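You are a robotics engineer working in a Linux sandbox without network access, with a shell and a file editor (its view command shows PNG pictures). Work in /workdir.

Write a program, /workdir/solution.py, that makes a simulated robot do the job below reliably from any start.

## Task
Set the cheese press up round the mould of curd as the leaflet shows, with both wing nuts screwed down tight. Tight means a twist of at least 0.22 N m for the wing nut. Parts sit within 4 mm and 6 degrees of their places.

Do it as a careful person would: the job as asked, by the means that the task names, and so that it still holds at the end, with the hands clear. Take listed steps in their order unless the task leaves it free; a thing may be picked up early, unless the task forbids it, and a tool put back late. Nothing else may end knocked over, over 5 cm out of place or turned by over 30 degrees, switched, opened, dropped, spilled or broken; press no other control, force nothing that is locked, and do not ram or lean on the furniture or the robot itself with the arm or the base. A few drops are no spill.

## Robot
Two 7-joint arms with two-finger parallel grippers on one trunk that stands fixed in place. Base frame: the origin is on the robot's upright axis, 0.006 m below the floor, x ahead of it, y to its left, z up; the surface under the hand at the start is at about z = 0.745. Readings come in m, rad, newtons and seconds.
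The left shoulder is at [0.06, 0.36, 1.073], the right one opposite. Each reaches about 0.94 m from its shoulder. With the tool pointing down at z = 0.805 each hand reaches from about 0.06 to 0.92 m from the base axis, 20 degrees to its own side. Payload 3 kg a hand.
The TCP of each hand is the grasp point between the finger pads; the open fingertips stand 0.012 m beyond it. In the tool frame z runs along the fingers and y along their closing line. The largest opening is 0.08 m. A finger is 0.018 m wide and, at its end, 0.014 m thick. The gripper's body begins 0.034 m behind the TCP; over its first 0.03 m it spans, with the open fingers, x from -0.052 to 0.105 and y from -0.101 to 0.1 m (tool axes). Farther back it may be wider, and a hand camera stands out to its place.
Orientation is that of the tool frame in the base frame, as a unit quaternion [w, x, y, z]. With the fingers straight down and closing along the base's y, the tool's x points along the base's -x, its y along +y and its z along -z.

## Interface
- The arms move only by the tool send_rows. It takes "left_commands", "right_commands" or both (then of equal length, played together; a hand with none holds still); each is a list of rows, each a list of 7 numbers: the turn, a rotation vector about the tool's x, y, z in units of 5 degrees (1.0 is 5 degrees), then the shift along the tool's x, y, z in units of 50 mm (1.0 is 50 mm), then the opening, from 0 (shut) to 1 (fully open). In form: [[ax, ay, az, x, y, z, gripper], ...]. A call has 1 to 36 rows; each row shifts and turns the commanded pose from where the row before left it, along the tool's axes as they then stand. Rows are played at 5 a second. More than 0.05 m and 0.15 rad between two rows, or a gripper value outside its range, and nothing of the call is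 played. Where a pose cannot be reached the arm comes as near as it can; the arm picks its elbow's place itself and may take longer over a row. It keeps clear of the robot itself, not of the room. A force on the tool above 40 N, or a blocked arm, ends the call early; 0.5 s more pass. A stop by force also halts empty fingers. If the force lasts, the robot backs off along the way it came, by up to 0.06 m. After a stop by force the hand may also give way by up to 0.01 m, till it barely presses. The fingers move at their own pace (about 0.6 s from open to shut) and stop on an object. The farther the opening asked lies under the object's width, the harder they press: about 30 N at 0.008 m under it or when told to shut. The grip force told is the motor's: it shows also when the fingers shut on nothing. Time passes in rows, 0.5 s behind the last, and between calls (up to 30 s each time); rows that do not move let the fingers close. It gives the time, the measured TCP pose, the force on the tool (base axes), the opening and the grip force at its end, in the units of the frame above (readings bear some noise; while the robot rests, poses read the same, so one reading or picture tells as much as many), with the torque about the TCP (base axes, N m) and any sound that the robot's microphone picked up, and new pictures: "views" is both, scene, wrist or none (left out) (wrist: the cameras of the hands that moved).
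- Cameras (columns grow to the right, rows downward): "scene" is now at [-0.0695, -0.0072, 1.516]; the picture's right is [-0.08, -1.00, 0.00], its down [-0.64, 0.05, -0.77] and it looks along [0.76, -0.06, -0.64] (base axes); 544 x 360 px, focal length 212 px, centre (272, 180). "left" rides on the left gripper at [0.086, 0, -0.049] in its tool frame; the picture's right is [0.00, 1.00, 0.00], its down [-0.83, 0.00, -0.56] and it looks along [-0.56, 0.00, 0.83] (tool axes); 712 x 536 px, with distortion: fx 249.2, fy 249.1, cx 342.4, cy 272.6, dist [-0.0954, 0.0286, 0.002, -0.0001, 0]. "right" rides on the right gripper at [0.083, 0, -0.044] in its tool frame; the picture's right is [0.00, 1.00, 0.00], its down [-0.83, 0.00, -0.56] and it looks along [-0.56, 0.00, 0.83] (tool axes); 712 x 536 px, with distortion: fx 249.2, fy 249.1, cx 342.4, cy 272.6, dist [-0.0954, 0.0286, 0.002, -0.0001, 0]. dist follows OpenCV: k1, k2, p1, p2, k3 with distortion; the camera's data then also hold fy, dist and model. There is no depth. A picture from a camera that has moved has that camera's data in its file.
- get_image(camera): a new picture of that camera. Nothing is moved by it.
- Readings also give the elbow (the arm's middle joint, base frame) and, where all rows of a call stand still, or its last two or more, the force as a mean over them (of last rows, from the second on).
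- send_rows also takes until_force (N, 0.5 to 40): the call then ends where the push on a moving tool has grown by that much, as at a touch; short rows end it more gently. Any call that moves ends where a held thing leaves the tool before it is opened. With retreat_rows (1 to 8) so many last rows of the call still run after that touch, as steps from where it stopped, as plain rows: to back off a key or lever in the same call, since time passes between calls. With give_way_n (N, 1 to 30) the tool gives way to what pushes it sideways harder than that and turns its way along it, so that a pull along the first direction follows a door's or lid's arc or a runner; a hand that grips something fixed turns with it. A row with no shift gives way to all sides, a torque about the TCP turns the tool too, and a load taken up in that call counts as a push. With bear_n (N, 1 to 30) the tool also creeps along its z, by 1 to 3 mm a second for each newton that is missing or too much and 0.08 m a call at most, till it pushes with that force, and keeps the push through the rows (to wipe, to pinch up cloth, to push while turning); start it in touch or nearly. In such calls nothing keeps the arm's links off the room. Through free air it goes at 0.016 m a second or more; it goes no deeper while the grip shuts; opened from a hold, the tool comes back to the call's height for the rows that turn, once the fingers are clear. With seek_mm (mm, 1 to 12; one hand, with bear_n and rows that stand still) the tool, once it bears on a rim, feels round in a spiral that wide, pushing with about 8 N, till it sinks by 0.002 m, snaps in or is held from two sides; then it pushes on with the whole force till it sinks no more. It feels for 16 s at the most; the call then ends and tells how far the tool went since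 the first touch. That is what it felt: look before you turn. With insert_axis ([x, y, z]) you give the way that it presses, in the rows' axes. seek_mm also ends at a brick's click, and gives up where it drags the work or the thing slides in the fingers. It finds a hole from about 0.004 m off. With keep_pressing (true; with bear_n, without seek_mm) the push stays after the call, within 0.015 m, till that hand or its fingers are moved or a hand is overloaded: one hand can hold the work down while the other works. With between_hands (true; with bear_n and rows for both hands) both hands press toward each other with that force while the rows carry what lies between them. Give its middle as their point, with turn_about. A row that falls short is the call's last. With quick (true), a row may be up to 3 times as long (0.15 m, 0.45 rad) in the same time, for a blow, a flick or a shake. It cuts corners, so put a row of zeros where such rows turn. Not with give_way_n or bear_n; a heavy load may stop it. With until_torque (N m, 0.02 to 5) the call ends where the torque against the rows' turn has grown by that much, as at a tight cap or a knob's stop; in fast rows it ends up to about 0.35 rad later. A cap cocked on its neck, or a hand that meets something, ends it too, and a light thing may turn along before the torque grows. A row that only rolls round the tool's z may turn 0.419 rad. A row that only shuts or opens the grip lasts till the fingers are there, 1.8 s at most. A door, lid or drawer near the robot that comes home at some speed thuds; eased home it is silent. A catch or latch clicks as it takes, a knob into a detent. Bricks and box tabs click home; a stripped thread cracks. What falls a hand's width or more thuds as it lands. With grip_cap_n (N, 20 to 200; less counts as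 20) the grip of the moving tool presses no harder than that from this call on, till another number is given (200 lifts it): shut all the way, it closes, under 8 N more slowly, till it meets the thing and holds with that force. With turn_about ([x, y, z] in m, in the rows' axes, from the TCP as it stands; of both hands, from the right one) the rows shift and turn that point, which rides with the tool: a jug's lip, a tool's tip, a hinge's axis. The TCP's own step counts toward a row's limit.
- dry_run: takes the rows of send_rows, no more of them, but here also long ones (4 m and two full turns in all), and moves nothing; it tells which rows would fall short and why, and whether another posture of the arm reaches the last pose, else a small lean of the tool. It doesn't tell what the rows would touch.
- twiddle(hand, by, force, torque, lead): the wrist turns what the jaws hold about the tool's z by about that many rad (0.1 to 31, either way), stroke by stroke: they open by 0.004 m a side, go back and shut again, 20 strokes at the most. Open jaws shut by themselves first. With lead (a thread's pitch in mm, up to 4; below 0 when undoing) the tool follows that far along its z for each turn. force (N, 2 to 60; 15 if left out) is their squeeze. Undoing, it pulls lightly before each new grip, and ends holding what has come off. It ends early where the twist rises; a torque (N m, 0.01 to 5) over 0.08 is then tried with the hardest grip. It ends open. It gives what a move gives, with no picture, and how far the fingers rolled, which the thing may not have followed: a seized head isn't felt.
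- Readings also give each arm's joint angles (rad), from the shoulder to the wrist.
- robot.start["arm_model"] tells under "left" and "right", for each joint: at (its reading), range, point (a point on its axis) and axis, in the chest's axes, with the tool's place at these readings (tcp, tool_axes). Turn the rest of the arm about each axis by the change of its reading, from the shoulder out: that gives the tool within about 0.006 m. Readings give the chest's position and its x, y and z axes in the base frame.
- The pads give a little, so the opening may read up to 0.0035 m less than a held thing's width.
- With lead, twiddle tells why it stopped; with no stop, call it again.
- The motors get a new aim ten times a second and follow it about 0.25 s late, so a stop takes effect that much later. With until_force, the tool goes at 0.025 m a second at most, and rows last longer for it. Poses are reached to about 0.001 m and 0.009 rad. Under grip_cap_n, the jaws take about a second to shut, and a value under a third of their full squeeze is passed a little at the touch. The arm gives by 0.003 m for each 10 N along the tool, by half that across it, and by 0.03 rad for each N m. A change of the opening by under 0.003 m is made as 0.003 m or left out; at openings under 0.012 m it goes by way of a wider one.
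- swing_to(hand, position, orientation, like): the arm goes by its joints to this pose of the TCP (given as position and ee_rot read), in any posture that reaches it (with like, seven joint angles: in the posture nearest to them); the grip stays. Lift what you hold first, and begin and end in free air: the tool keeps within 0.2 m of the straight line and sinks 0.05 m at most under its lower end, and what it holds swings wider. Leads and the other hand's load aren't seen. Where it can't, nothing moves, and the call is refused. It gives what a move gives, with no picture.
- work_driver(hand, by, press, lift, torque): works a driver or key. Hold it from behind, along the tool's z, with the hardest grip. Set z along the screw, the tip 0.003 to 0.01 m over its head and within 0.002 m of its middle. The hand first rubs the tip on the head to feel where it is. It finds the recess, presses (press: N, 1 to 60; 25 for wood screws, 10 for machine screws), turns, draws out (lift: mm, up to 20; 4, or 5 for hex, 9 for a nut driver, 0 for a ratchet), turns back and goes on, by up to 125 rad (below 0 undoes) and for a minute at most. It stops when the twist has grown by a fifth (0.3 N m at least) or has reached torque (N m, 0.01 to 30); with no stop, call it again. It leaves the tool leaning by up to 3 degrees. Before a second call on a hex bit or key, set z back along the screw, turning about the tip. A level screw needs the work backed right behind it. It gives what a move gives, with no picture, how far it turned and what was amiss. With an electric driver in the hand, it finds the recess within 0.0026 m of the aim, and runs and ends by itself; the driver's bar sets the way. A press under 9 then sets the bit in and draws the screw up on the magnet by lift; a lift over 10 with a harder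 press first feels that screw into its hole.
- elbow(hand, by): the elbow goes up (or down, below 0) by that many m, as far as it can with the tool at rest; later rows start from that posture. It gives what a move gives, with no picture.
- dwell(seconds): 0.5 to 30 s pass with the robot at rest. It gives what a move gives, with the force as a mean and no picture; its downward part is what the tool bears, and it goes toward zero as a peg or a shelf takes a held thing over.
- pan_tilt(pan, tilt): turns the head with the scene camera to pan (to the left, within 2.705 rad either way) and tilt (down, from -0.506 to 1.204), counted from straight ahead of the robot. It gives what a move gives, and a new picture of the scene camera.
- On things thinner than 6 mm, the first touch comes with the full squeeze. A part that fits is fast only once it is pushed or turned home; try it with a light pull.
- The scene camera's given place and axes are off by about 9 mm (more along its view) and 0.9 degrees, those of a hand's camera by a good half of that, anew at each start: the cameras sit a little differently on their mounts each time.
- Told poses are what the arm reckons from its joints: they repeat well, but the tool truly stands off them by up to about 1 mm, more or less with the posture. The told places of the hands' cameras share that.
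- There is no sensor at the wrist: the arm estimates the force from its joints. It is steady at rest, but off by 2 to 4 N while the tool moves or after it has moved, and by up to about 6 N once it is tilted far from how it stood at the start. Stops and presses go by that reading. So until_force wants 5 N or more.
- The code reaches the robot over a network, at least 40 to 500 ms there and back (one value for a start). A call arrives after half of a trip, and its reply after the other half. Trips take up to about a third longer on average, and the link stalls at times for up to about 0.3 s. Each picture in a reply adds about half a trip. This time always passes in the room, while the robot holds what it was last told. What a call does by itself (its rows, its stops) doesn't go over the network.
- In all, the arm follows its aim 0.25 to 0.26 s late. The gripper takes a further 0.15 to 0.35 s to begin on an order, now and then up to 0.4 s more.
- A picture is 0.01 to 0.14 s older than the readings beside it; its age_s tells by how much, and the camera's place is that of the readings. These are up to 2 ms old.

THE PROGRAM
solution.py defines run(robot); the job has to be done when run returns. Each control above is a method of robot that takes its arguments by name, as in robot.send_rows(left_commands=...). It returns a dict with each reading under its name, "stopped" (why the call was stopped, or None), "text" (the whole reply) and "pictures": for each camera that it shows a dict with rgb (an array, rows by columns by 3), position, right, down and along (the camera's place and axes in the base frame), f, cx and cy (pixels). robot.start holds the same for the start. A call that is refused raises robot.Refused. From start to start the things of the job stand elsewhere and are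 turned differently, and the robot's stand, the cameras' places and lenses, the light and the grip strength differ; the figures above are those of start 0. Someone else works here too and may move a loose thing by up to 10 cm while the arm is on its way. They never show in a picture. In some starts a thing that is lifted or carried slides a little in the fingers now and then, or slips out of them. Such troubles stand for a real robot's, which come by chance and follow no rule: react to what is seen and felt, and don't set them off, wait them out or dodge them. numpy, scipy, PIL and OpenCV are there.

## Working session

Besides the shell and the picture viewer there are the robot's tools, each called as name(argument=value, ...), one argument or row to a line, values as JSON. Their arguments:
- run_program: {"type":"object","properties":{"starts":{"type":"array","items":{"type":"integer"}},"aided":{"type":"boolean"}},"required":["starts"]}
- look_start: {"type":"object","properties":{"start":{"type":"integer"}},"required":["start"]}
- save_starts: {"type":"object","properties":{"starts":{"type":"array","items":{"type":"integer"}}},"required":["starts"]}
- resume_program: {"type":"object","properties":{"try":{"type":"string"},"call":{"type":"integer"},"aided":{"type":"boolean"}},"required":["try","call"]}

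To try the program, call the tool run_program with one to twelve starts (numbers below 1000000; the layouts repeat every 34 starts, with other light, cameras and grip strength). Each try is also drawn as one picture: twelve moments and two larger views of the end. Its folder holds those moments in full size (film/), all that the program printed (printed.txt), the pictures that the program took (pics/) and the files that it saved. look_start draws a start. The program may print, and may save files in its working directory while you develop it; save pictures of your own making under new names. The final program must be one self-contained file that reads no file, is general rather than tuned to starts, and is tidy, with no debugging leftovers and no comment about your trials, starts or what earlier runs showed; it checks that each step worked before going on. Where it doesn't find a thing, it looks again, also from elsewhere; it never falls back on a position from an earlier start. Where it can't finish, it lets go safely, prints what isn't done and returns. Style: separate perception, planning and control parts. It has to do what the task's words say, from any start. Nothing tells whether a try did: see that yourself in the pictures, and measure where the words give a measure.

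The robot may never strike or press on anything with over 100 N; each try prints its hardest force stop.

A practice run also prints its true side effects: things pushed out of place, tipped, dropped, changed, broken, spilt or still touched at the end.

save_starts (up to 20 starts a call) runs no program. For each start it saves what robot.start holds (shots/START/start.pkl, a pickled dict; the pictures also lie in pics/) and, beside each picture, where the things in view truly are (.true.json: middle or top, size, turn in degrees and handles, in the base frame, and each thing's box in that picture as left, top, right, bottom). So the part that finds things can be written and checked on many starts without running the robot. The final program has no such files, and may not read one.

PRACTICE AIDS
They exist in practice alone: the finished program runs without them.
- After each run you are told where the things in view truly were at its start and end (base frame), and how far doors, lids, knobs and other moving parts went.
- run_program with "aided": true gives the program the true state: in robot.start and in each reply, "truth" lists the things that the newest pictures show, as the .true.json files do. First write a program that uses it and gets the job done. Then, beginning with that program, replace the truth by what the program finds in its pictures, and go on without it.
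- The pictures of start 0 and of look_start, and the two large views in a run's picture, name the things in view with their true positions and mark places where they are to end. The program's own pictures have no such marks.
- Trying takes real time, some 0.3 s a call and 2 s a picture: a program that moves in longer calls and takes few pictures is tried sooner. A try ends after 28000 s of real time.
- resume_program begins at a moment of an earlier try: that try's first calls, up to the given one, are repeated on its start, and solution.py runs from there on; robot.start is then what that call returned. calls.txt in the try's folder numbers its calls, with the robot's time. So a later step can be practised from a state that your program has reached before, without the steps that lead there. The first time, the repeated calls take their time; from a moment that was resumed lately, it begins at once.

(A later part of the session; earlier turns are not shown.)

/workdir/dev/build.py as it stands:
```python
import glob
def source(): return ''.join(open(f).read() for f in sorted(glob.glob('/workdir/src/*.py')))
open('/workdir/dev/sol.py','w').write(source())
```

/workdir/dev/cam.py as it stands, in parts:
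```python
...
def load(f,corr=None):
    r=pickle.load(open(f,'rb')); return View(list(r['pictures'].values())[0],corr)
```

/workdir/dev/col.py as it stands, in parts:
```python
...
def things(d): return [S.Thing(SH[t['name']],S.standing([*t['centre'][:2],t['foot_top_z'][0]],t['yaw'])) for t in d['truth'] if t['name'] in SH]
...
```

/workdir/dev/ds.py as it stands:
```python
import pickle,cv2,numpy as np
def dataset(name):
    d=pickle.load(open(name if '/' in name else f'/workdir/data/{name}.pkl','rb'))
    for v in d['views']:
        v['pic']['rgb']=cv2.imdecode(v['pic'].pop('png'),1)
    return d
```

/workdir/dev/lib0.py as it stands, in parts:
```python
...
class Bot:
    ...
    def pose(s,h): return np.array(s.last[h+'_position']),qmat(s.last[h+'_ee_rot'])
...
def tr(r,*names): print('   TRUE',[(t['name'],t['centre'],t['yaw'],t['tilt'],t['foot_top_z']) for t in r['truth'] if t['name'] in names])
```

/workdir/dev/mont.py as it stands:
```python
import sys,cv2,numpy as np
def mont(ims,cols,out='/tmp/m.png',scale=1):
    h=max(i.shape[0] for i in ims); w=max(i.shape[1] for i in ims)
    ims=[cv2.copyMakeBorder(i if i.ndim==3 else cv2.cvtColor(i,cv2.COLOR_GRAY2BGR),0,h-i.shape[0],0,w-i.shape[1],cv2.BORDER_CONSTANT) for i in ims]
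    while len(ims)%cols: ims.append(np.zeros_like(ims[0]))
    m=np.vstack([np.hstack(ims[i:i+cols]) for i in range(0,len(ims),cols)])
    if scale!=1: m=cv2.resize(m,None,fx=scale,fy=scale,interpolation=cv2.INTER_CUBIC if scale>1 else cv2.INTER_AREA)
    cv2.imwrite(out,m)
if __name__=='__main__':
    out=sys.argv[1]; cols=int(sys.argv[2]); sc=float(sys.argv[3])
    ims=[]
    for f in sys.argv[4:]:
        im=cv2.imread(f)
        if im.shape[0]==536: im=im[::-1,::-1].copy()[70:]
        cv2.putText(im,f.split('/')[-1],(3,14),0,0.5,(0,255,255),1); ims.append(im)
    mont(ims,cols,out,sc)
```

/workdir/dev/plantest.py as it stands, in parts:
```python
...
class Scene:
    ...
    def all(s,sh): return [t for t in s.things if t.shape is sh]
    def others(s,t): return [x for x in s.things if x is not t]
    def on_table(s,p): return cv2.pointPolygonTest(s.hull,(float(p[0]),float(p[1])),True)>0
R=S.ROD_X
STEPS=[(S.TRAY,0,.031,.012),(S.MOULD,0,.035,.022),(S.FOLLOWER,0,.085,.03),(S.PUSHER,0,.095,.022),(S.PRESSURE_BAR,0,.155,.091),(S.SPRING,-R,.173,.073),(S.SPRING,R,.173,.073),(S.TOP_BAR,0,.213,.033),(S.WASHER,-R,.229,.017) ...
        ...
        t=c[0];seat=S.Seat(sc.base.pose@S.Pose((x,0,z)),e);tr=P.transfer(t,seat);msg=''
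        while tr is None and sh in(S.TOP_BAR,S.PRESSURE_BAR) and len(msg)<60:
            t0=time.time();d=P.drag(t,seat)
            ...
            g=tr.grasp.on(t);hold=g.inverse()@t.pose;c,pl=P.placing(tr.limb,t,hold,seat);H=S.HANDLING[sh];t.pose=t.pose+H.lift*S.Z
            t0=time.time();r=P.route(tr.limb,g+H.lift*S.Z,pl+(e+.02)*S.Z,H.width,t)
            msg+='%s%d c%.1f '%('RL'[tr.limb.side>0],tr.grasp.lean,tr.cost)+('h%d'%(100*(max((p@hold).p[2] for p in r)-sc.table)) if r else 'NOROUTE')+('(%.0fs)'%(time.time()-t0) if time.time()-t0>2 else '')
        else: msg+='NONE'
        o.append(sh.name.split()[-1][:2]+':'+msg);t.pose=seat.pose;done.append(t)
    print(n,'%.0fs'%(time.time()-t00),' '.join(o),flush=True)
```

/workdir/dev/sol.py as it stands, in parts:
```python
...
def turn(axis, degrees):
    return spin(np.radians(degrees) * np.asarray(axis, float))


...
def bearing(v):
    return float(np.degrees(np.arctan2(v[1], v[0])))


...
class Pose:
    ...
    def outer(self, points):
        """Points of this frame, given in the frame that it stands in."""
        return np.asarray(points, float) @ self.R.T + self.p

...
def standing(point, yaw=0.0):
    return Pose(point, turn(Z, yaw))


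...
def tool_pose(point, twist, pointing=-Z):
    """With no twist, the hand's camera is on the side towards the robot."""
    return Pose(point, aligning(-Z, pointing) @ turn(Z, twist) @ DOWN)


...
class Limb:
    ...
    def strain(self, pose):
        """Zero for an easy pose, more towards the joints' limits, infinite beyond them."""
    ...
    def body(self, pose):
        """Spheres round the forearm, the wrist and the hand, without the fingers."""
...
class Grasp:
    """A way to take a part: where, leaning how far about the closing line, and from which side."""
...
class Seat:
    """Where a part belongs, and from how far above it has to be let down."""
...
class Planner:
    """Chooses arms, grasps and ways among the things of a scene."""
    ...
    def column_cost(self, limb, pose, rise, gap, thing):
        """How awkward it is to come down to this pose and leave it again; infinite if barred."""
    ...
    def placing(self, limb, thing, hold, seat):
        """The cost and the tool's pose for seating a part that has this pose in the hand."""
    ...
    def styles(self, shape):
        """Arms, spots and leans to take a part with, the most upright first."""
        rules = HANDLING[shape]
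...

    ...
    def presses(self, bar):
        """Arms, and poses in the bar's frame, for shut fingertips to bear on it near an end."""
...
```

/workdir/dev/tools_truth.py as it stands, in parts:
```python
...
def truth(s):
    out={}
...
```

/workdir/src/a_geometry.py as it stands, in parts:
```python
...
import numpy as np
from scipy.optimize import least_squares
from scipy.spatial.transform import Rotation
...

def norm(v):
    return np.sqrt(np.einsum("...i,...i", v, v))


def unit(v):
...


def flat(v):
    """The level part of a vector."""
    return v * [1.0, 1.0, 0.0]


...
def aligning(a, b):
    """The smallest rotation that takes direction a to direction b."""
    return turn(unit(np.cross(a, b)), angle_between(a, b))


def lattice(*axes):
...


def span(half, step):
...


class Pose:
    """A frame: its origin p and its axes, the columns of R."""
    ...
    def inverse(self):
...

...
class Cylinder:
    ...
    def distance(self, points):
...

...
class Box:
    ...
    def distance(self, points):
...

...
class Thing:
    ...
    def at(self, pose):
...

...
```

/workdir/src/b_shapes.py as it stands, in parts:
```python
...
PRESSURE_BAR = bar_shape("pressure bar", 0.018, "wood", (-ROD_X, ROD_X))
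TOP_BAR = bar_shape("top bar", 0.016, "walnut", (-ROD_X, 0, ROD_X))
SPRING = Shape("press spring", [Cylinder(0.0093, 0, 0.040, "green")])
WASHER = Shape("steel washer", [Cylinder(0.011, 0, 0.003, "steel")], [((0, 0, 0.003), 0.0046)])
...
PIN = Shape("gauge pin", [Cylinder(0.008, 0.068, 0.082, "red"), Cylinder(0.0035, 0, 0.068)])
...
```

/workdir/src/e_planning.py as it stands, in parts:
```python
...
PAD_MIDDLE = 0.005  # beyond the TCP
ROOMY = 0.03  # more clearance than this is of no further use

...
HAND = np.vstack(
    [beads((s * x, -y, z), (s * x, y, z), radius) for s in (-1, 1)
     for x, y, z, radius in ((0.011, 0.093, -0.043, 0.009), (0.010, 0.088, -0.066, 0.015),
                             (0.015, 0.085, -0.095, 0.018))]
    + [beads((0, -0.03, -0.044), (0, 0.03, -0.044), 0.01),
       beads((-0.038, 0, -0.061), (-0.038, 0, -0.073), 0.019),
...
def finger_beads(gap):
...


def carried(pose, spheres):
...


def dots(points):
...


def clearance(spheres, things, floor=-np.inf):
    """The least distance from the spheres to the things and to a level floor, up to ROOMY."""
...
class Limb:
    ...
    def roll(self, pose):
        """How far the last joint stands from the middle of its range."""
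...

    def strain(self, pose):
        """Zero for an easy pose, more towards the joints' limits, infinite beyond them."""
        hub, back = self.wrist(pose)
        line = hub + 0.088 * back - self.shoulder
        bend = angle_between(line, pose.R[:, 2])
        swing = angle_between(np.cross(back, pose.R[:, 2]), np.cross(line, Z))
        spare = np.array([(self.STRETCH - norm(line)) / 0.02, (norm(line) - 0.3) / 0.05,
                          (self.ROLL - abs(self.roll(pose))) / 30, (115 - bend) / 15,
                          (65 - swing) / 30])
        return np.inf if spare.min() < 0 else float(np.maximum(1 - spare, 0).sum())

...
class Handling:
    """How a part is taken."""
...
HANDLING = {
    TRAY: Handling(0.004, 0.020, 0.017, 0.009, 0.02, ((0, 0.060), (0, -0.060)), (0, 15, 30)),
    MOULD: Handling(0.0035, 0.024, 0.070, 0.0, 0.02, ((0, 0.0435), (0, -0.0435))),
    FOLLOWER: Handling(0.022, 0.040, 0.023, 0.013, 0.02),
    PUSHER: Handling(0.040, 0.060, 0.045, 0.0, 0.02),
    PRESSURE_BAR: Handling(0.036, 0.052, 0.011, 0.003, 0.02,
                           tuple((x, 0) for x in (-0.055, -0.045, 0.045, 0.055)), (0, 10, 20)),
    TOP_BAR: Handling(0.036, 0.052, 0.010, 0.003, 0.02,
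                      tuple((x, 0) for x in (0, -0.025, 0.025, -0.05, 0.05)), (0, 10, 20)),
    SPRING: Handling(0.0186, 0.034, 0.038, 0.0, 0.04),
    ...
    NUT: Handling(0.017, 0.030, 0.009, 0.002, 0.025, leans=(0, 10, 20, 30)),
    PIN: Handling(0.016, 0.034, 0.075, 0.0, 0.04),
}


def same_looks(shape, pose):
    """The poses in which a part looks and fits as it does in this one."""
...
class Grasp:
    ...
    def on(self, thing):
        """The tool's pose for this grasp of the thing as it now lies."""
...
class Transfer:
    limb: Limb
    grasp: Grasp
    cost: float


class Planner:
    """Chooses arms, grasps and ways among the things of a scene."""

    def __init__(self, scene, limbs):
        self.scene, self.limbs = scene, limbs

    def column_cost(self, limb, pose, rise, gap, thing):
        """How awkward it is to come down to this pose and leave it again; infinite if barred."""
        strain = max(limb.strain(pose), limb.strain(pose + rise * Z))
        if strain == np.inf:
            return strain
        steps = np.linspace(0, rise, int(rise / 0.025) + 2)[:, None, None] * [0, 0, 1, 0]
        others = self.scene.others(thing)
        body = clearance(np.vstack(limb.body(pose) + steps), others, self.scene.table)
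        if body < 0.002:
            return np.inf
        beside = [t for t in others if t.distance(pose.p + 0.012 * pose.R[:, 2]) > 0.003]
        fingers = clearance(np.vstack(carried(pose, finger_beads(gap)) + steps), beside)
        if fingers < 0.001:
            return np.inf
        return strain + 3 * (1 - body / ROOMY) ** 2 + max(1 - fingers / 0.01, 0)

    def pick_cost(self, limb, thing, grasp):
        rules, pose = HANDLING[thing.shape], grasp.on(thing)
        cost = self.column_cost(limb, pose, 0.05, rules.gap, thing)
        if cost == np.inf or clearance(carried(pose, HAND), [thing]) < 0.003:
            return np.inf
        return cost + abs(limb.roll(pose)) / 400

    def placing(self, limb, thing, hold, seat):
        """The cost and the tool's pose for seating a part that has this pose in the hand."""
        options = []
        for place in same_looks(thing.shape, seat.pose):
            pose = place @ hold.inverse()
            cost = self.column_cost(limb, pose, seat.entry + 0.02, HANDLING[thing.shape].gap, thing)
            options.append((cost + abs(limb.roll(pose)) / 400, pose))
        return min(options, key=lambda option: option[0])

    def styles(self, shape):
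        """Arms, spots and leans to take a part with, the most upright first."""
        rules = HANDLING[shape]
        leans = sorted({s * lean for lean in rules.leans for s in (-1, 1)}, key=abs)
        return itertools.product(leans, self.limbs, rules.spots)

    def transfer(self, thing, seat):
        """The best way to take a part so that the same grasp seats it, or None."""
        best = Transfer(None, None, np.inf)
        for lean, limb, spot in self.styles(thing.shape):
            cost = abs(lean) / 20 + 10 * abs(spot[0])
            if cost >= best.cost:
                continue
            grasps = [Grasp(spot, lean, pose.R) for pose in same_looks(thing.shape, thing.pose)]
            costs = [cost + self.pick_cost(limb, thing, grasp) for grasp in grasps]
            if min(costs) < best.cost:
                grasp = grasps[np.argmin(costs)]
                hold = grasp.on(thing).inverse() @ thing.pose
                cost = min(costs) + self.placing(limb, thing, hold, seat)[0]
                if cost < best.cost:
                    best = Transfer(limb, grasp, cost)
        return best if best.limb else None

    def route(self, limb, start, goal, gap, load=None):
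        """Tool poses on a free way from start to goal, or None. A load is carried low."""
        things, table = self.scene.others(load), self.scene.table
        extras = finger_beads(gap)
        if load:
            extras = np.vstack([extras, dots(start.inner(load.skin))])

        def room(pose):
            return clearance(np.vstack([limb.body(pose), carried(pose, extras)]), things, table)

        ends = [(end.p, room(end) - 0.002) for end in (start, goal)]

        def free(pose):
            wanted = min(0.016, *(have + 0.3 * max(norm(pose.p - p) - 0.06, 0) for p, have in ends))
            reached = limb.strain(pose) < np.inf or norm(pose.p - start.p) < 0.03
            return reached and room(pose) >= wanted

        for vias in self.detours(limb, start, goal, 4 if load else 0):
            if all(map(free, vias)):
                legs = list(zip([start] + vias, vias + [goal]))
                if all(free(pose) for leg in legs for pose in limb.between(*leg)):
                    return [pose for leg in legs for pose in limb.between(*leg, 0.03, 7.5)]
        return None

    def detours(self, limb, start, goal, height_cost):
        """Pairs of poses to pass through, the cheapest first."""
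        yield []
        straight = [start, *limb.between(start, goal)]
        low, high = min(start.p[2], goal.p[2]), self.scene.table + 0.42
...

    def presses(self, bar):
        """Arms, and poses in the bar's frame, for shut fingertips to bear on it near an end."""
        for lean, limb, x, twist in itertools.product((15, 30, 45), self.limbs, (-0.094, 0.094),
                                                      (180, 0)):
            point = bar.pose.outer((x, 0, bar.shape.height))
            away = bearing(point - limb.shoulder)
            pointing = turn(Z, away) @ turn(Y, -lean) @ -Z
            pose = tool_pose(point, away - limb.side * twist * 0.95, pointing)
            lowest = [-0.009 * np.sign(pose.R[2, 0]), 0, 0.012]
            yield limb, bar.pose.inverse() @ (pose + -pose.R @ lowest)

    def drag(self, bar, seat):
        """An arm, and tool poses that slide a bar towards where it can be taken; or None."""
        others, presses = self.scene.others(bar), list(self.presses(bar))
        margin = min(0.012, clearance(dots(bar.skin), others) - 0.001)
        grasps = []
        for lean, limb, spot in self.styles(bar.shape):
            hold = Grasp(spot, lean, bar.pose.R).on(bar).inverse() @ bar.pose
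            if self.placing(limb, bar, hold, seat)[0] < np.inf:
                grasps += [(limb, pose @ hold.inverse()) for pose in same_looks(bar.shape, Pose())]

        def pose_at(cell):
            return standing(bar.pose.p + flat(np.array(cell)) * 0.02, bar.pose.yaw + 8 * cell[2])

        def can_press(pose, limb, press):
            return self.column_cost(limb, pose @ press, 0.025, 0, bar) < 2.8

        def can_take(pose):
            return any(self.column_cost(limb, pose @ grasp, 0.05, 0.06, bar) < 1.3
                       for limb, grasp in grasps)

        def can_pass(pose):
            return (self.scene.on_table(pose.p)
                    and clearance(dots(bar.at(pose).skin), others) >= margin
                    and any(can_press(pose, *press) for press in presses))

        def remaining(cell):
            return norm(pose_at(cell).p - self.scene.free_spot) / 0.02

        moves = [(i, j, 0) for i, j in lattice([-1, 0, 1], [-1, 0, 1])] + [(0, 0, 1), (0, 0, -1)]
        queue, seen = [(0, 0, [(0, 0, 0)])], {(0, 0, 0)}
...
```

```bash
cd /workdir/dev && cat > t1.py <<'E'
from plantest import *
sc=Scene(5);P=S.Planner(sc,L)
for sh,x,z,e in STEPS[:4]: sc.all(sh)[0].pose=sc.base.pose@S.Pose((x,0,z))
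bar=sc.all(S.PRESSURE_BAR)[0];seat=S.Seat(sc.base.pose@S.Pose((0,0,.155)),.091)
for lean,limb,spot in P.styles(bar.shape):
    if spot[0]>0:
        hold=S.Grasp(spot,lean,bar.pose.R).on(bar).inverse()@bar.pose;h2=S.Grasp((-spot[0],0),lean,bar.pose.R).on(bar).inverse()@bar.pose
        print(lean,limb.side,spot,round(P.placing(limb,bar,hold,seat)[0],2),round(P.placing(limb,bar,h2,seat)[0],2))
print([(l.side,round(l.strain(bar.pose@p),1),round(P.column_cost(l,bar.pose@p,.025,0,bar),1)) for l,p in P.presses(bar)])
print(sc.things[-1].pose.p)
E
python t1.py
```

```text
0 1 (0.045, 0) inf 1.95
0 1 (0.055, 0) inf 2.53
0 -1 (0.045, 0) inf 1.99
0 -1 (0.055, 0) inf 2.57
10 1 (0.045, 0) inf 2.43
10 1 (0.055, 0) inf 1.57
10 -1 (0.045, 0) inf 2.34
10 -1 (0.055, 0) inf 1.47
-10 1 (0.045, 0) inf inf
-10 1 (0.055, 0) inf inf
-10 -1 (0.045, 0) inf inf
-10 -1 (0.055, 0) inf inf
-20 1 (0.045, 0) inf inf
-20 1 (0.055, 0) inf inf
-20 -1 (0.045, 0) inf inf
-20 -1 (0.055, 0) inf inf
20 1 (0.045, 0) inf inf
20 1 (0.055, 0) inf 2.79
20 -1 (0.045, 0) inf inf
20 -1 (0.055, 0) inf 2.57
[(1, inf, inf), (1, inf, inf), (1, inf, inf), (1, inf, inf), (-1, inf, inf), (-1, inf, inf), (-1, 0.6, inf), (-1, 0.7, inf), (1, 0.2, inf), (1, 0.2, inf), (1, inf, inf), (1, inf, inf), (-1, inf, inf), (-1, inf, inf), (-1, 0.0, inf), (-1, 0.0, inf), (1, 0.0, inf), (1, 0.0, inf), (1, inf, inf), (1, inf, inf), (-1, 0.8, inf), (-1, 0.8, inf), (-1, 0.0, inf), (-1, 0.0, inf)]
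[ 1.04875349 -0.016       0.734     ]
```

```bash
cd /workdir/dev && python - <<'E'
import pickle,tools_truth as tt
D={}
for s in range(34):
    T=pickle.load(open(f'../data/a{s}.pkl','rb'))['truth'] if s<12 else tt.truth(s)
    l=[t for t in T if t['name']=='leaflet']
    if l: D[s]=l[0]; b=[t for t in T if t['name']=='pressure bar'][0]; print(s,l[0]['centre'][:2],l[0]['yaw'],'bar',b['centre'][:2])
pickle.dump(D,open('leaflets.pkl','wb'))
E
python - <<'E'
p='/workdir/dev/plantest.py';s=open(p).read()
s=s.replace("        s.hull=","        import pickle; D=pickle.load(open('leaflets.pkl','rb'))\n        if n in D: s.things[-1].pose=S.standing([*D[n]['centre'][:2],s.table],D[n]['yaw'])\n        s.hull=")
open(p,'w').write(s)
E
cat > t1.py <<'E'
from plantest import *
from sol import *
import collections
import plantest
for n in list(range(12))+[16]:
  sc=plantest.Scene(n);P=S.Planner(sc,L)
  for sh,x,z,e in STEPS[:4]: sc.all(sh)[0].pose=sc.base.pose@S.Pose((x,0,z))
  bar=sc.all(S.PRESSURE_BAR)[0];o=[]
  for lean, limb, x, twist,skew in itertools.product((15, 30, 45), L, (-0.094, 0.094),range(-180,180,30),(-40,-20,0,20)):
            point = bar.pose.outer((x, 0, bar.shape.height))
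            away = bearing(point - limb.shoulder)+skew*limb.side
            pointing = turn(Z, away) @ turn(Y, -lean) @ -Z
            pose = tool_pose(point, away - limb.side * twist, pointing)
            lowest = [-0.009 * np.sign(pose.R[2, 0]), 0, 0.012]
            c=P.column_cost(limb,pose+-pose.R@lowest,.025,0,bar)
            if c<9:o.append((round(c,1),'RL'[limb.side>0],lean,twist,skew))
  print(n,len(o),' '.join('%.1f%s l%d t%d s%d,'%x for x in sorted(o)[:7]))
E
python t1.py
```

```text
0 [1.009, -0.212] -99.0 bar [0.851, -0.09]
1 [1.061, 0.139] -98.0 bar [0.828, 0.055]
2 [1.039, -0.085] -84.0 bar [0.829, -0.02]
3 [1.057, -0.099] -83.0 bar [0.84, -0.059]
4 [1.056, -0.059] -94.0 bar [0.833, 0.072]
5 [1.051, -0.139] -75.0 bar [0.857, -0.056]
6 [1.031, -0.098] -106.0 bar [0.796, 0.006]
7 [1.08, 0.009] -91.0 bar [0.877, -0.092]
8 [1.115, -0.066] -86.0 bar [0.84, -0.044]
9 [1.013, 0.014] -82.0 bar [0.83, 0.04]
10 [1.071, 0.209] -92.0 bar [0.876, 0.051]
11 [1.084, 0.075] -82.0 bar [0.86, 0.012]
16 [1.002, 0.202] -86.0 bar [0.855, 0.071]
0 2 2.6L l30 t90 s-20, 2.9L l45 t150 s-20,
1 1 2.0L l45 t150 s0,
2 0 
3 3 1.9R l45 t150 s-20, 2.5R l30 t150 s0, 2.8R l30 t-90 s0,
4 0 
5 1 2.0R l45 t-150 s-40,
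6 0 
7 11 0.8R l30 t-30 s-40, 1.2R l30 t0 s-40, 1.2R l45 t-150 s-40, 1.4R l30 t-90 s-40, 1.4R l30 t90 s-40, 1.5R l30 t30 s-40, 1.6R l30 t-120 s-40,
8 3 1.5L l45 t150 s-20, 2.3L l30 t120 s0, 2.8L l45 t-150 s-40,
9 1 2.5L l45 t150 s0,
10 1 2.9R l45 t150 s0,
11 17 0.6L l30 t30 s-40, 0.9L l30 t-30 s-40, 1.0L l30 t-120 s-40, 1.0L l30 t0 s-40, 1.0L l30 t60 s-40, 1.1L l30 t-150 s-40, 1.2L l30 t-60 s-20,
16 2 2.3R l30 t90 s0, 3.0R l30 t120 s0,
```

```bash
cd /workdir && python - <<'E'
p='/workdir/src/e_planning.py'; s=open(p).read()
i=s.index('    def presses(self, bar):')
s=s[:i]+'''    def presses(self, bar):
        """The best arms, and poses in the bar's frame, for shut fingertips to bear on its end."""
        found = []
        for limb, x, lean, inwards, twist in itertools.product(
                self.limbs, (-0.094, 0.094), (20, 35, 50), range(0, 81, 16), range(0, 360, 30)):
            point = bar.pose.outer((x, 0, bar.shape.height))
            away = bearing(point - limb.shoulder) - limb.side * inwards
            pose = tool_pose(point, away + twist, turn(Z, away) @ turn(Y, -lean) @ -Z)
            corner = np.clip(-10 * pose.R[2], -1, 1) * [0.009, 0.014, 0.012]
            pose += -pose.R @ corner
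            cost = self.column_cost(limb, pose, 0.025, 0, bar)
            if cost < 2.5:
                found.append((cost + lean / 50 + abs(pose.R[2, 1]), limb, bar.pose.inverse() @ pose))
        found.sort(key=lambda press: press[0])
        return [(limb, pose) for one in self.limbs
                for _, limb, pose in [press for press in found if press[1] is one][:4]]

    def drag(self, bar, seat):
        """An arm, and tool poses that slide a bar towards where it can be taken; or None."""
        others, presses = self.scene.others(bar), self.presses(bar)
        margin = min(0.015, clearance(dots(bar.skin), others) - 0.001)
        grasps = []
        for lean, limb, spot in self.styles(bar.shape):
            hold = Grasp(spot, lean, bar.pose.R).on(bar).inverse() @ bar.pose
            if abs(lean) <= 10 and self.placing(limb, bar, hold, seat)[0] < 2.5:
                grasps += [(limb, pose @ hold.inverse()) for pose in same_looks(bar.shape, Pose())]

        def pose_at(cell):
            return standing(bar.pose.p + flat(np.array(cell)) * 0.02, bar.pose.yaw + 8 * cell[2])

        def remaining(cell):
            return norm(pose_at(cell).p - self.scene.free_spot) / 0.02

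        moves = [(i, j, 0) for i, j in lattice([-1, 0, 1], [-1, 0, 1])] + [(0, 0, 1), (0, 0, -1)]
        queue, seen, best = [(0, 0, [(0, 0, 0)], presses)], {(0, 0, 0)}, ([(0, 0, 0)], None)
        while queue and len(seen) < 4000:
            _, spent, cells, usable = heapq.heappop(queue)
            pose = pose_at(cells[-1])
            if not self.scene.on_table(pose.p) or clearance(dots(bar.at(pose).skin), others) < margin:
                continue
            usable = [(limb, press) for limb, press in usable
                      if self.column_cost(limb, pose @ press, 0.025, 0, bar) < 2.5]
            if not usable:
                continue
            there = len(cells) > 1 and any(self.column_cost(limb, pose @ grasp, 0.05, 0.06, bar) < 0.8
                                           for limb, grasp in grasps)
            if there or remaining(cells[-1]) < remaining(best[0][-1]):
                best = cells, usable[0]
            if there:
                break
            for move in moves:
                cell, cost = tuple(np.add(cells[-1], move)), spent + norm(np.multiply(move, [1, 1, 3]))
                if cell not in seen:
                    seen.add(cell)
                    heapq.heappush(queue, (cost + 0.8 * remaining(cell), cost, cells + [cell], usable))
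        cells, press = best
        return press and (press[0], [pose_at(cell) @ press[1] for cell in cells])


'''
s=s.replace('''    PRESSURE_BAR: Handling(0.036, 0.052, 0.011, 0.003, 0.02,
                           tuple((x, 0) for x in (-0.055, -0.045, 0.045, 0.055)), (0, 10, 20)),
    TOP_BAR: Handling(0.036, 0.052, 0.010, 0.003, 0.02,
                      tuple((x, 0) for x in (0, -0.025, 0.025, -0.05, 0.05)), (0, 10, 20)),''','''    PRESSURE_BAR: Handling(0.036, 0.052, 0.011, 0.003, 0.02, ((-0.047, 0), (-0.054, 0)), (0, 10)),
    TOP_BAR: Handling(0.036, 0.052, 0.010, 0.003, 0.02, ((0, 0), (-0.025, 0), (-0.05, 0)), (0, 10)),''')
s=s.replace("if abs(lean) <= 10 and self.placing","if self.placing")
open(p,'w').write(s)
p='/workdir/dev/plantest.py';s=open(p).read()
s=s.replace("o.append(sh.name.split()[-1][:2]+':'+msg);","o+=[sh.name.split()[-1][:2]+':'+msg] if ('[' in msg or 'NO' in msg or 'bar' in sh.name or tr.cost>3.2) else [];")
s=s.replace("t0=time.time();r=P.route(","t0=time.time();r=[g] or P.route(")
open(p,'w').write(s)
E
cd dev && (python plantest.py $(seq 0 16) > /tmp/o1 & sleep 1; python plantest.py $(seq 17 33) >/tmp/o2; wait; cat /tmp/o1 /tmp/o2)
```

```text
0 3s di:L45 c4.3 h0 ba:[NODRAG]NONE ba:[R -2,-6,0 1s]R0 c1.7 h0
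1 2s ba:[L -10,16,0 1s]L0 c2.6 h0 ba:[R -6,6,0 0s]R-10 c1.9 h0
2 3s ba:[L 0,18,0 1s]L0 c3.4 h0 ba:[R -2,-8,-24 1s]R-10 c2.1 h0
3 2s ba:[R -6,-34,0 1s]R0 c3.4 h0 ba:R0 c1.2 h0
4 3s ba:[L -4,14,0 0s]L0 c3.6 h0 ba:[R -2,4,-24 1s]R-10 c1.7 h0
5 3s ba:[R -2,2,0 0s][R -2,4,0 1s][L -2,16,0 1s]L0 c3.4 h0 ba:R-10 c3.4 h0
6 3s ba:[L 0,20,0 1s]L0 c2.6 h0 ba:[R 0,-6,0 1s]R-10 c1.7 h0
7 2s ba:[R -6,-12,-8 1s]R0 c3.8 h0 ba:R-10 c1.1 h0
8 2s ba:[L -2,22,0 1s]L0 c2.4 h0 ba:[R -8,8,0 0s]R-10 c1.5 h0
9 3s ba:[L -4,16,0 1s]L0 c2.9 h0 ba:[R -2,-10,-8 2s]R0 c1.7 h0
10 3s ba:[NODRAG]NONE ba:[R -2,-8,-16 1s]R-10 c2.2 h0
11 2s ba:[L -6,10,0 0s]L0 c3.6 h0 ba:[R -6,4,0 0s]R-10 c2.3 h0
12 2s ba:[NODRAG]NONE ba:[R -2,0,0 0s]R0 c1.5 h0
13 2s ba:[L -6,14,0 0s]L0 c2.6 h0 ba:R0 c1.5 h0
14 6s ba:[L -4,16,0 1s]L0 c2.6 h0 ba:[R -4,14,16 1s][R 0,2,0 1s][R 0,2,-8 1s][L -2,22,0 1s]L-10 c2.6 h0
15 6s ba:[L -6,18,0 0s]L0 c3.5 h0 ba:[R -4,10,8 1s][R 0,2,0 1s][R 0,2,0 1s][R 0,4,0 1s][R -2,0,-8 1s]NONE
16 4s ba:[L -6,18,0 0s]L0 c3.5 h0 ba:[R 0,12,-8 0s][R -2,6,8 0s][R 0,2,-8 1s][NODRAG]NONE
17 3s ba:[R -2,6,8 1s][L 0,20,0 1s]L0 c2.5 h0 ba:R0 c0.5 h0
18 9s ba:[R -2,2,8 0s][R -2,2,-8 1s][R 0,2,0 0s][L -2,22,0 0s]L0 c2.6 h0 ba:[R -6,16,24 1s][R 2,4,0 1s][R 0,4,0 1s][R 0,2,0 1s][NODRAG]NONE
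19 3s ba:[R -4,4,8 1s][L 0,22,0 1s]L0 c2.8 h0 ba:R0 c1.1 h0
20 3s ba:[R -4,2,8 1s][L 0,16,0 1s]L0 c3.3 h0 ba:R0 c0.6 h0
21 2s ba:[L -8,18,0 1s]L0 c3.1 h0 ba:R0 c1.1 h0
22 3s ba:[R -2,2,0 1s][L -2,20,0 1s]L0 c3.3 h0 ba:R0 c0.4 h0
23 3s ba:[R -4,-22,8 1s]R10 c3.8 h0 ba:[R -6,4,0 0s]R0 c1.2 h0
24 2s ba:[L -2,14,0 1s]L0 c2.9 h0 ba:R0 c1.0 h0
25 6s ba:[R -4,2,8 1s][L -2,22,0 1s]L0 c2.4 h0 ba:[R -20,16,96 3s]R-10 c2.1 h0
26 3s ba:[L -12,16,0 1s]L0 c3.8 h0 ba:[R -4,-10,-16 2s]R0 c1.7 h0
27 6s ba:[L -2,20,0 0s]L0 c3.0 h0 ba:[R -2,14,0 1s][R -2,6,0 1s][R 0,2,0 1s][NODRAG]NONE
28 3s di:NONE ba:[R 0,4,0 0s][R 0,2,0 0s][L 0,20,0 0s]L0 c3.4 h0 ba:R10 c4.4 h0
29 5s ba:[L -8,22,0 1s]L0 c2.5 h0 sp:R-30 c3.3 h0 ba:[R -8,20,0 1s][R -2,4,0 1s][L -2,22,0 1s]L-10 c1.7 h0
30 3s di:L45 c5.4 h0 ba:[R -2,6,8 1s][L 0,16,0 0s]L0 c2.7 h0 ba:R0 c1.9 h0
31 2s ba:[L 0,18,0 0s]L0 c2.9 h0 ba:R0 c1.9 h0
32 2s ba:[L -4,12,0 0s]L0 c3.9 h0 ba:R0 c2.7 h0
33 2s ba:[L -2,20,0 0s]L0 c3.4 h0 ba:[R -2,-8,0 1s]R-10 c1.8 h0
```

```bash
cd /workdir/dev && cat > t1.py <<'E'
import sys; sys.argv=sys.argv[:1]
from plantest import *
from sol import *
import plantest
for n in (0,10,12,16,5,7,18):
  sc=plantest.Scene(n);P=S.Planner(sc,L)
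  for sh,x,z,e in STEPS[:4]: sc.all(sh)[0].pose=sc.base.pose@S.Pose((x,0,z))
  bar=sc.all(S.PRESSURE_BAR)[0];o=[]
  for lean, limb, x, twist,skew in itertools.product((10,20, 30,40,50,60,70), L, (-0.1,0, 0.1),range(-180,180,20),(-80,-65,-50,-35,-20,0,20,40)):
            point = bar.pose.outer((x, 0, bar.shape.height))
            away = bearing(point - limb.shoulder)+skew*limb.side
            pointing = turn(Z, away) @ turn(Y, -lean) @ -Z
            pose = tool_pose(point, away - limb.side * twist, pointing)
            corner = np.clip(-10 * pose.R[2], -1, 1) * [0.009, 0.014, 0.012]; pose=pose+-pose.R@corner
            c=P.column_cost(limb,pose,.025,0,bar)
            if c<9:o.append((round(c,1),'RL'[limb.side>0],x,lean,twist,skew,limb.strain(pose),1000*clearance(limb.body(pose),sc.others(bar),sc.table)))
  print(n,len(o),' '.join('%.1f%s x%.1f l%d t%d s%d st%.1f cl%d,'%x for x in sorted(o)[:6]))
E
python t1.py
```

```text
0 14 2.3L x-0.1 l40 t-40 s-35 st0.8 cl9, 2.4L x-0.1 l40 t120 s-20 st0.6 cl6, 2.5L x-0.1 l40 t140 s-20 st0.6 cl5, 2.6L x-0.1 l50 t140 s-20 st0.4 cl4, 2.7L x-0.1 l40 t120 s0 st0.4 cl3, 2.7R x0.1 l40 t-160 s-65 st0.2 cl2,
10 12 2.4L x-0.1 l40 t-40 s-65 st1.0 cl9, 2.5L x-0.1 l40 t-20 s-65 st0.7 cl6, 2.6L x-0.1 l40 t-180 s-65 st1.7 cl13, 2.7L x-0.1 l50 t-180 s-65 st1.7 cl12, 3.0L x-0.1 l40 t-120 s-65 st1.2 cl6, 3.0L x-0.1 l40 t60 s-65 st1.2 cl6,
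12 32 1.1R x0.1 l40 t-160 s-65 st1.0 cl22, 1.2R x0.1 l40 t-140 s-65 st0.7 cl17, 1.2R x0.1 l40 t-40 s-65 st0.3 cl13, 1.3R x0.1 l40 t-180 s-65 st1.0 cl20, 1.3R x0.1 l40 t40 s-65 st0.7 cl16, 2.0R x0.1 l40 t-20 s-65 st0.2 cl6,
16 37 1.5L x-0.1 l40 t-140 s-65 st0.5 cl12, 1.8L x-0.1 l40 t-140 s-50 st0.1 cl7, 1.8L x-0.1 l40 t40 s-50 st0.1 cl7, 2.0L x-0.1 l40 t-120 s-65 st0.2 cl6, 2.0R x0.1 l40 t120 s0 st0.0 cl5, 2.0R x0.1 l40 t140 s-20 st0.1 cl5,
5 31 0.6R x0.1 l40 t-160 s-50 st0.5 cl22, 1.2R x0.1 l40 t-180 s-50 st1.0 cl22, 1.8R x0.1 l30 t0 s-50 st0.1 cl7, 1.8R x0.1 l40 t-180 s-65 st1.5 cl20, 1.9R x0.1 l30 t20 s-50 st0.6 cl10, 2.0R x0.1 l30 t-160 s-50 st1.1 cl13,
7 65 0.3R x0.1 l30 t-20 s-50 st0.0 cl20, 0.6R x0.1 l30 t0 s-50 st0.3 cl21, 0.7R x0.1 l30 t-140 s-50 st0.6 cl29, 0.7R x0.1 l30 t-120 s-50 st0.4 cl21, 0.7R x0.1 l30 t60 s-50 st0.4 cl21, 0.7R x0.1 l40 t-160 s-50 st0.6 cl25,
18 40 0.5R x0.1 l40 t-160 s-50 st0.5 cl27, 0.8R x0.1 l30 t20 s-50 st0.7 cl23, 1.0R x0.1 l30 t-140 s-50 st0.5 cl17, 1.0R x0.1 l30 t40 s-50 st0.5 cl17, 1.1R x0.1 l30 t-80 s-50 st0.5 cl17, 1.1R x0.1 l30 t100 s-50 st0.5 cl17,
```

```bash
cd /workdir && python - <<'E'
p='/workdir/src/e_planning.py'; s=open(p).read()
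i=s.index('class Planner:'); j=s.index('    def route(self'); k=s.index('    def presses(self, bar):')
s=s[:i]+'''class Planner:
    """Chooses arms, grasps and ways among the things of a scene."""

    def __init__(self, scene, limbs):
        self.scene, self.limbs = scene, limbs

    def column_cost(self, limb, pose, rise, gap, thing):
        """How awkward it is to come straight down to this pose, at a thing, and to leave it."""
        strain = max(limb.strain(pose), limb.strain(pose + rise * Z))
        if strain >= BARRED:
            return strain + 20
        steps = np.linspace(0, rise, int(rise / 0.026) + 2)[:, None, None] * [0, 0, 1, 0]
        others = self.scene.others(thing)
        body = clearance(np.vstack(limb.body(pose) + steps), others, self.scene.table)
        cost = strain + 3 * (1 - body / ROOMY) ** 2
        if body < 0.002:
            return BARRED + cost
        beside = [t for t in others if t.distance(pose.p + 0.012 * pose.R[:, 2]) > 0.003]
        fingers = clearance(np.vstack(carried(pose, finger_beads(gap)) + steps), beside)
        return cost + max(1 - fingers / 0.01, 0) + BARRED * (fingers < 0.001)

    def pick_cost(self, limb, thing, grasp):
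        pose = grasp.on(thing)
        cost = self.column_cost(limb, pose, 0.05, HANDLING[thing.shape].gap, thing)
        if cost < BARRED and clearance(carried(pose, HAND), [thing]) < 0.003:
            return BARRED
        return cost + abs(limb.roll(pose)) / 400

    def placing(self, limb, thing, hold, seat):
        """The cost and the tool's pose for seating a part that has this pose in the hand."""
        options = []
        for place in same_looks(thing.shape, seat.pose):
            pose = place @ hold.inverse()
            cost = self.column_cost(limb, pose, seat.entry + 0.02, HANDLING[thing.shape].gap, thing)
            options.append((cost + abs(limb.roll(pose)) / 400, pose))
        return min(options, key=first)

    def styles(self, rules):
        """Leans, arms and spots to take a part with, the most upright first."""
        leans = sorted({s * lean for lean in rules.leans for s in (-1, 1)}, key=abs)
        return itertools.product(leans, self.limbs, rules.spots)

    def transfer(self, thing, seat, rules=None):
        """The best way to take a part so that the same grasp seats it, or None."""
        best = Transfer(None, None, seat, BARRED)
        for lean, limb, spot in self.styles(rules or HANDLING[thing.shape]):
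            cost = abs(lean) / 20 + 10 * abs(spot[0])
            if cost >= best.cost:
                continue
            grasps = [Grasp(spot, lean, pose.R) for pose in same_looks(thing.shape, thing.pose)]
            cost, grasp = min(((cost + self.pick_cost(limb, thing, g), g) for g in grasps), key=first)
            if cost < best.cost:
                cost += self.placing(limb, thing, grasp.on(thing).inverse() @ thing.pose, seat)[0]
                if cost < best.cost:
                    best = Transfer(limb, grasp, seat, cost)
        return best if best.limb else None

    def handy_test(self, thing, seat):
        """A test of whether the part, standing at some pose, would be easy to take to its seat."""
        upright, grasps = thing.at(Pose()), []
        for lean, limb, spot in self.styles(replace(HANDLING[thing.shape], leans=(0, 10))):
            pose = Grasp(spot, lean, np.eye(3)).on(upright)
            if self.placing(limb, thing, pose.inverse(), seat)[0] < 3:
                grasps += [(limb, look @ pose) for look in same_looks(thing.shape, Pose())]
        gap = HANDLING[thing.shape].gap + 0.01
        return lambda place: any(self.column_cost(limb, place @ pose, 0.05, gap, thing) < 0.8
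                                 for limb, pose in grasps)

    def relay(self, thing, seat):
        """A transfer to a free place on the table from which the part is easy to take; or None."""
        handy, others = self.handy_test(thing, seat), self.scene.others(thing)
        yaws = range(0, thing.shape.period or 1, 30)
        places = [standing(point, yaw) for point in self.scene.table_spots() for yaw in yaws]
        places.sort(key=lambda place: norm(place.p - thing.pose.p))
        places = (place for place in places if self.scene.on_table(thing.at(place))
                  and clearance(dots(thing.at(place).skin), others) >= ROOMY and handy(place))
        rules = BAR_BY_ITS_END if thing.shape in BARS else None
        plans = (self.transfer(thing, Seat(place, 0.0), rules)
                 for place in itertools.islice(places, 300 if rules else 30))
        return min(itertools.islice(filter(None, plans), 5), key=lambda p: p.cost, default=None)

'''+s[j:k]+'''    def presses(self, bar):
        """The best arms, and poses in the bar's frame, for shut fingertips to bear on its top."""
        def pose_for(limb, along, lean, inwards, twist):
            point = bar.pose.outer((along, 0, bar.shape.height))
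            away = bearing(point - limb.shoulder) - limb.side * inwards
            pose = tool_pose(point, away + twist, turn(Z, away) @ turn(Y, -lean) @ -Z)
            return pose + pose.R @ (np.clip(10 * pose.R[2], -1, 1) * [0.009, 0.014, 0.012])

        def cost(choice, limb):
            pose = pose_for(limb, *choice)
            return self.column_cost(limb, pose, 0.025, 0, bar) + choice[1] / 100 + 4 * abs(pose.R[2, 1])

        found = []
        for limb, end, twist in itertools.product(self.limbs, (-0.098, 0.098), (0, 180)):
            ranges = [sorted((0, end)), (10, 55), (-20, 90), (twist - 60, twist + 60)]
            best = differential_evolution(cost, ranges, (limb,), maxiter=25, popsize=6, seed=0,
                                          polish=False, tol=0.001)
            if best.fun < BARRED:
                found.append((best.fun, limb, bar.pose.inverse() @ pose_for(limb, *best.x)))
        return [press[1:] for press in sorted(found, key=first)]

    def drag(self, bar, seat):
        """A way to slide a bar to, or at least towards, where it is easy to take; or None."""
        handy, others = self.handy_test(bar, seat), self.scene.others(bar)
        margin = min(0.015, clearance(dots(bar.skin), others) - 0.001)

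        def pose_at(cell):
            return standing(bar.pose.p + flat(np.array(cell)) * 0.02, bar.pose.yaw + 8 * cell[2])

        moves = [(i, j, 0) for i, j in lattice([-1, 0, 1], [-1, 0, 1])] + [(0, 0, 1), (0, 0, -1)]
        queue, seen, partial = [(0, [(0, 0, 0)], self.presses(bar))], {(0, 0, 0)}, []
        while queue and len(seen) < 4000:
            spent, cells, presses = heapq.heappop(queue)
            slid = bar.at(pose_at(cells[-1]))
            if not self.scene.on_table(slid) or clearance(dots(slid.skin), others) < margin:
                continue
            costs = [self.column_cost(limb, slid.pose @ pose, 0.025, 0, bar) for limb, pose in presses]
            presses = [press for press, cost in zip(presses, costs) if cost < BARRED]
            if not presses:
                continue
            if len(cells) > 1:
                limb, pose = presses[0]
                drag = Drag(limb, [pose_at(cell) @ pose for cell in cells], handy(slid.pose))
                if drag.suffices:
                    return drag
                partial.append((norm(slid.pose.p - self.scene.free_spot) + spent / 400, drag))
            for move in moves:
                cell = tuple(np.add(cells[-1], move))
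                if cell not in seen:
                    seen.add(cell)
                    effort = norm(np.multiply(move, [1, 1, 2])) + min(costs) / 2
                    heapq.heappush(queue, (spent + effort, cells + [cell], presses))
        stay = (norm(bar.pose.p - self.scene.free_spot) - 0.01, None)
        return min([stay, *partial], key=first)[1]


'''
s=s.replace('''    limb: Limb
    grasp: Grasp
    cost: float
''','''    limb: Limb
    grasp: Grasp
    seat: Seat
    cost: float


@dataclass
class Drag:
    limb: Limb
    poses: list
    suffices: bool
''')
s=s.replace("return np.inf if spare.min() < 0 else float(np.maximum(1 - spare, 0).sum())","return np.maximum(1 - spare, 0).sum() + BARRED * (spare.min() < 0)")
s=s.replace("infinite beyond them","BARRED beyond them").replace("limb.strain(pose) < np.inf","limb.strain(pose) < BARRED")
s=s.replace("ROOMY = 0.03 ","BARRED = 100  # the cost of what can't be done\nROOMY = 0.03 ")
s=s.replace("(-0.025, 0), (-0.05, 0)), (0, 10)),","(-0.025, 0), (-0.05, 0)),\n                      (0, 10, 20)),")
s=s.replace('''    PIN: Handling(0.016, 0.034, 0.075, 0.0, 0.04),
}
''','''    PIN: Handling(0.016, 0.034, 0.075, 0.0, 0.04),
}
BAR_BY_ITS_END = replace(HANDLING[TOP_BAR], leans=(0, 20, 30, 37, 44, 51),
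                         spots=tuple((x, 0) for x in (0, -0.06, 0.06, -0.097, 0.097)))
''')
open(p,'w').write(s)
p='/workdir/src/a_geometry.py'; s=open(p).read()
s=s.replace("import least_squares","import differential_evolution, least_squares").replace("def norm(v):","def first(pair):\n    return pair[0]\n\n\ndef norm(v):")
s=s.replace("def flat(v):","def cross(a, b):\n    return np.array([a[1] * b[2] - a[2] * b[1], a[2] * b[0] - a[0] * b[2], a[0] * b[1] - a[1] * b[0]])\n\n\ndef flat(v):")
s=s.replace("turn(unit(np.cross(a, b))","turn(unit(cross(a, b))")
open(p,'w').write(s)
p='/workdir/src/e_planning.py'; s=open(p).read(); s=s.replace('np.cross(','cross('); open(p,'w').write(s)
p='/workdir/src/b_shapes.py'; s=open(p).read()
s=s.replace('SPRING = Shape','BARS = (PRESSURE_BAR, TOP_BAR)\nSPRING = Shape')+'\n'; open(p,'w').write(s)
p='/workdir/dev/plantest.py';s=open(p).read()
s=s.replace("    def on_table(s,p): return cv2.pointPolygonTest(s.hull,(float(p[0]),float(p[1])),True)>0","""    def on_table(s,t): k=t.skin; b=s.base.pose.p; return k[:,0].min()>b[0]-.13 and abs(k[:,1]-b[1]).max()<.56
    def table_spots(s): return S.lattice(np.arange(.5,.9,.04),S.span(.64,.04),[s.table])""")
i=s.index('        while tr is None'); j=s.index('        if tr:')
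s=s[:i]+'''        while (tr is None or tr.cost>4.5) and len(msg)<60:
            t0=time.time();d=P.drag(t,seat) if sh in S.BARS else None; p0=t.pose
            r=None if d and d.suffices else P.relay(t,seat)
            if r: t.pose=r.seat.pose; msg+='[relay %s%d c%.1f'%('RL'[r.limb.side>0],r.grasp.lean,r.cost)
            elif d: t.pose=d.poses[-1]@d.poses[0].inverse()@t.pose; msg+='[%s%.1f'%('RL'[d.limb.side>0],P.column_cost(d.limb,d.poses[0],.025,0,t))
            else: msg+='[NODRAG]';break
            msg+=' %d,%d,%d %.0fs]'%(*(100*(t.pose.p-p0.p)[:2]).round(),round(t.pose.yaw-p0.yaw),time.time()-t0);tr=P.transfer(t,seat)
'''+s[j:]
open(p,'w').write(s)
E
cd dev && (python plantest.py $(seq 0 16) > /tmp/o1 & sleep 1; python plantest.py $(seq 17 33) >/tmp/o2; wait; cat /tmp/o1 /tmp/o2 | sed 's/ h0//g')
```

```text
0 8s di:L45 c4.3 ba:[NODRAG]NONE ba:[R0.0 -2,-6,0 3s]R0 c1.7
1 6s ba:[L0.0 2,12,0 3s]L0 c3.4 ba:[R0.0 -6,2,0 2s]R0 c1.6
2 7s ba:[L1.2 0,18,0 3s]L0 c3.4 ba:[R0.0 -2,-8,-24 3s]R-10 c2.1
3 40s ba:[R0.3 0,2,0 18s][R0.5 0,2,0 18s][L1.7 0,22,8 3s]L0 c3.2 ba:R0 c1.2
4 7s ba:[L0.0 0,14,0 3s]L0 c3.1 ba:[R0.0 -2,-4,-16 3s]R0 c1.4
5 19s ba:[R1.0 -4,2,8 15s][L1.1 0,20,0 3s]L0 c3.2 ba:R-10 c3.4
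6 7s ba:[L0.2 0,18,0 4s]L0 c3.4 ba:[R0.0 0,-6,0 2s]R-10 c1.7
7 3s ba:[R1.0 -6,-12,-8 2s]R0 c3.8 ba:R-10 c1.1
8 6s ba:[L1.5 -2,22,0 3s]L0 c2.4 ba:[R0.1 -8,0,0 3s]R0 c0.5
9 7s ba:[L0.8 0,16,0 3s]L0 c2.7 ba:[R0.0 -2,-12,0 3s]R0 c1.5
10 6s ba:[L1.6 -4,20,0 2s]L0 c3.1 ba:[R0.1 -2,-8,-16 3s]R-10 c2.2
11 5s ba:[L0.6 -6,10,0 2s]L0 c3.6 ba:[R0.0 -6,0,0 2s]R0 c1.7
12 6s ba:[L1.8 0,22,0 3s]L0 c3.2 ba:[R0.0 -2,0,0 2s]R0 c1.5
13 4s ba:[L1.2 -4,14,0 2s]L0 c3.1 ba:R0 c1.5
14 7s ba:[L0.2 0,14,0 3s]L0 c3.3 ba:[R0.0 0,-20,-16 3s]R0 c1.8
15 7s ba:[L0.2 0,18,0 3s]L0 c2.6 ba:[R0.0 -2,-14,-16 3s]R0 c2.0
16 20s ba:[L0.6 -6,18,0 3s]L0 c3.5 ba:[R0.0 0,6,8 13s][R0.0 0,-26,-40 3s]R-10 c2.1
17 5s ba:[relay R30 c5.0 -13,25,105 4s]L0 c2.8 ba:R0 c0.5
18 21s ba:[R1.0 -2,4,8 14s][L1.8 -2,20,8 3s]L0 c3.2 ba:[R0.0 -6,-16,-8 3s]R0 c1.4
19 25s ba:[R0.3 -4,6,16 20s][L0.4 0,14,0 3s]L0 c3.3 ba:R0 c1.1
20 4s ba:[L3.7 -4,18,8 3s]L0 c3.3 ba:R0 c0.6
21 4s ba:[L0.4 0,16,0 3s]L0 c3.2 ba:R0 c1.1
22 23s ba:[R0.8 0,2,0 20s][L2.5 -4,18,8 2s]L0 c3.2 ba:R0 c0.4
23 6s ba:[R1.3 -4,-16,-8 2s]R0 c2.9 ba:[R0.0 -6,0,0 2s]R0 c1.0
24 4s ba:[L0.3 -2,14,0 3s]L0 c2.9 ba:R0 c1.0
25 22s ba:[R1.0 -4,2,8 15s][L1.3 0,16,16 3s]L0 c3.1 ba:[R0.0 2,4,-16 3s]R-10 c2.2
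26 7s ba:[L0.3 -2,14,0 2s]L0 c3.4 ba:[R0.0 -4,-10,-16 3s]R0 c1.7
27 7s ba:[L1.1 0,20,0 2s]L0 c3.3 ba:[R0.0 -2,-14,-16 3s]R-10 c1.9
28 6s di:[relay L-15 c1.4 -11,12,97 0s]L0 c0.4 ba:[relay R30 c4.6 -13,28,95 4s]L0 c2.6 ba:R10 c4.4
29 73s ba:[L0.4 0,20,0 3s]L0 c2.6 sp:R-30 c3.3 ba:[R0.3 -6,14,16 16s][R0.0 -2,4,0 18s][R0.1 0,2,0 18s][NODRAG]NONE
30 5s di:[relay L-15 c0.9 -9,-8,100 0s]L0 c0.4 ba:[L3.2 -2,22,8 3s]L0 c2.7 ba:R0 c1.9
31 4s ba:[L0.7 0,18,0 3s]L0 c2.9 ba:R0 c1.9
32 4s ba:[L0.8 -4,12,0 2s]L0 c3.9 ba:R0 c2.7
33 7s ba:[L0.9 0,20,0 3s]L0 c2.9 ba:[R0.0 -2,-8,0 3s]R-10 c1.8
```

```bash
cd /workdir/dev && python col.py | sed 's/medians.*|/|/' && python - <<'E'
from ds import *; from mont import mont
ims=[]
for s in range(12):
    d=dataset(f'a{s}'); v=[v for v in d['views'] if v['cam']=='right'][0]
    ims.append(v['pic']['rgb'][::-1,::-1,::-1][60:].copy())
mont(ims,4,scale=.6)
E
```

```text
table           [0. 0. 0.] [0.14 0.02 0.02] | white [-0.47 -0.04 -0.03] [0.21 0.03 0.03]
press base      [0.26 0.23 0.31] [0.27 0.06 0.1 ] | white [-0.24  0.19  0.27] [0.26 0.06 0.11]
whey tray       [-0.   -0.3  -0.37] [0.32 0.1  0.07] | white [-0.44 -0.34 -0.4 ] [0.33 0.1  0.08]
cheese mould    [0.33 0.05 0.08] [0.21 0.03 0.1 ] | white [-0.14  0.01  0.05] [0.21 0.03 0.1 ]
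follower disc   [0.05 0.54 0.58] [0.25 0.12 0.29] | white [-0.36  0.5   0.55] [0.26 0.12 0.29]
pusher block    [0.15 0.23 0.31] [0.3  0.04 0.1 ] | white [-0.26  0.19  0.28] [0.32 0.05 0.1 ]
pressure bar    [0.2  0.25 0.4 ] [0.2  0.05 0.08] | white [-0.29  0.2   0.37] [0.21 0.06 0.08]
top bar         [-0.53  0.31  0.24] [0.23 0.08 0.07] | white [-1.07  0.27  0.21] [0.23 0.08 0.07]
fittings board  [-0.05  0.31  0.53] [0.18 0.05 0.11] | white [-0.58  0.26  0.5 ] [0.2  0.05 0.11]
leaflet         [0.46 0.06 0.08] [0.31 0.07 0.08] | white [-0.04  0.01  0.04] [0.32 0.08 0.08]
press spring    [-0.51 -0.58  0.46] [0.33 0.22 0.09] | white [-1.04 -0.62  0.44] [0.34 0.22 0.09]
steel washer    [0.28 0.06 0.06] [0.3  0.07 0.11] | white [-0.25  0.02  0.03] [0.31 0.08 0.11]
wing nut        [-0.32  0.28  0.87] [0.47 0.09 0.25] | white [-0.84  0.23  0.85] [0.47 0.09 0.25]
gauge pin       [-0.28  0.94  0.18] [0.18 0.25 0.22] | white [-0.82  0.9   0.14] [0.2  0.25 0.22]
```

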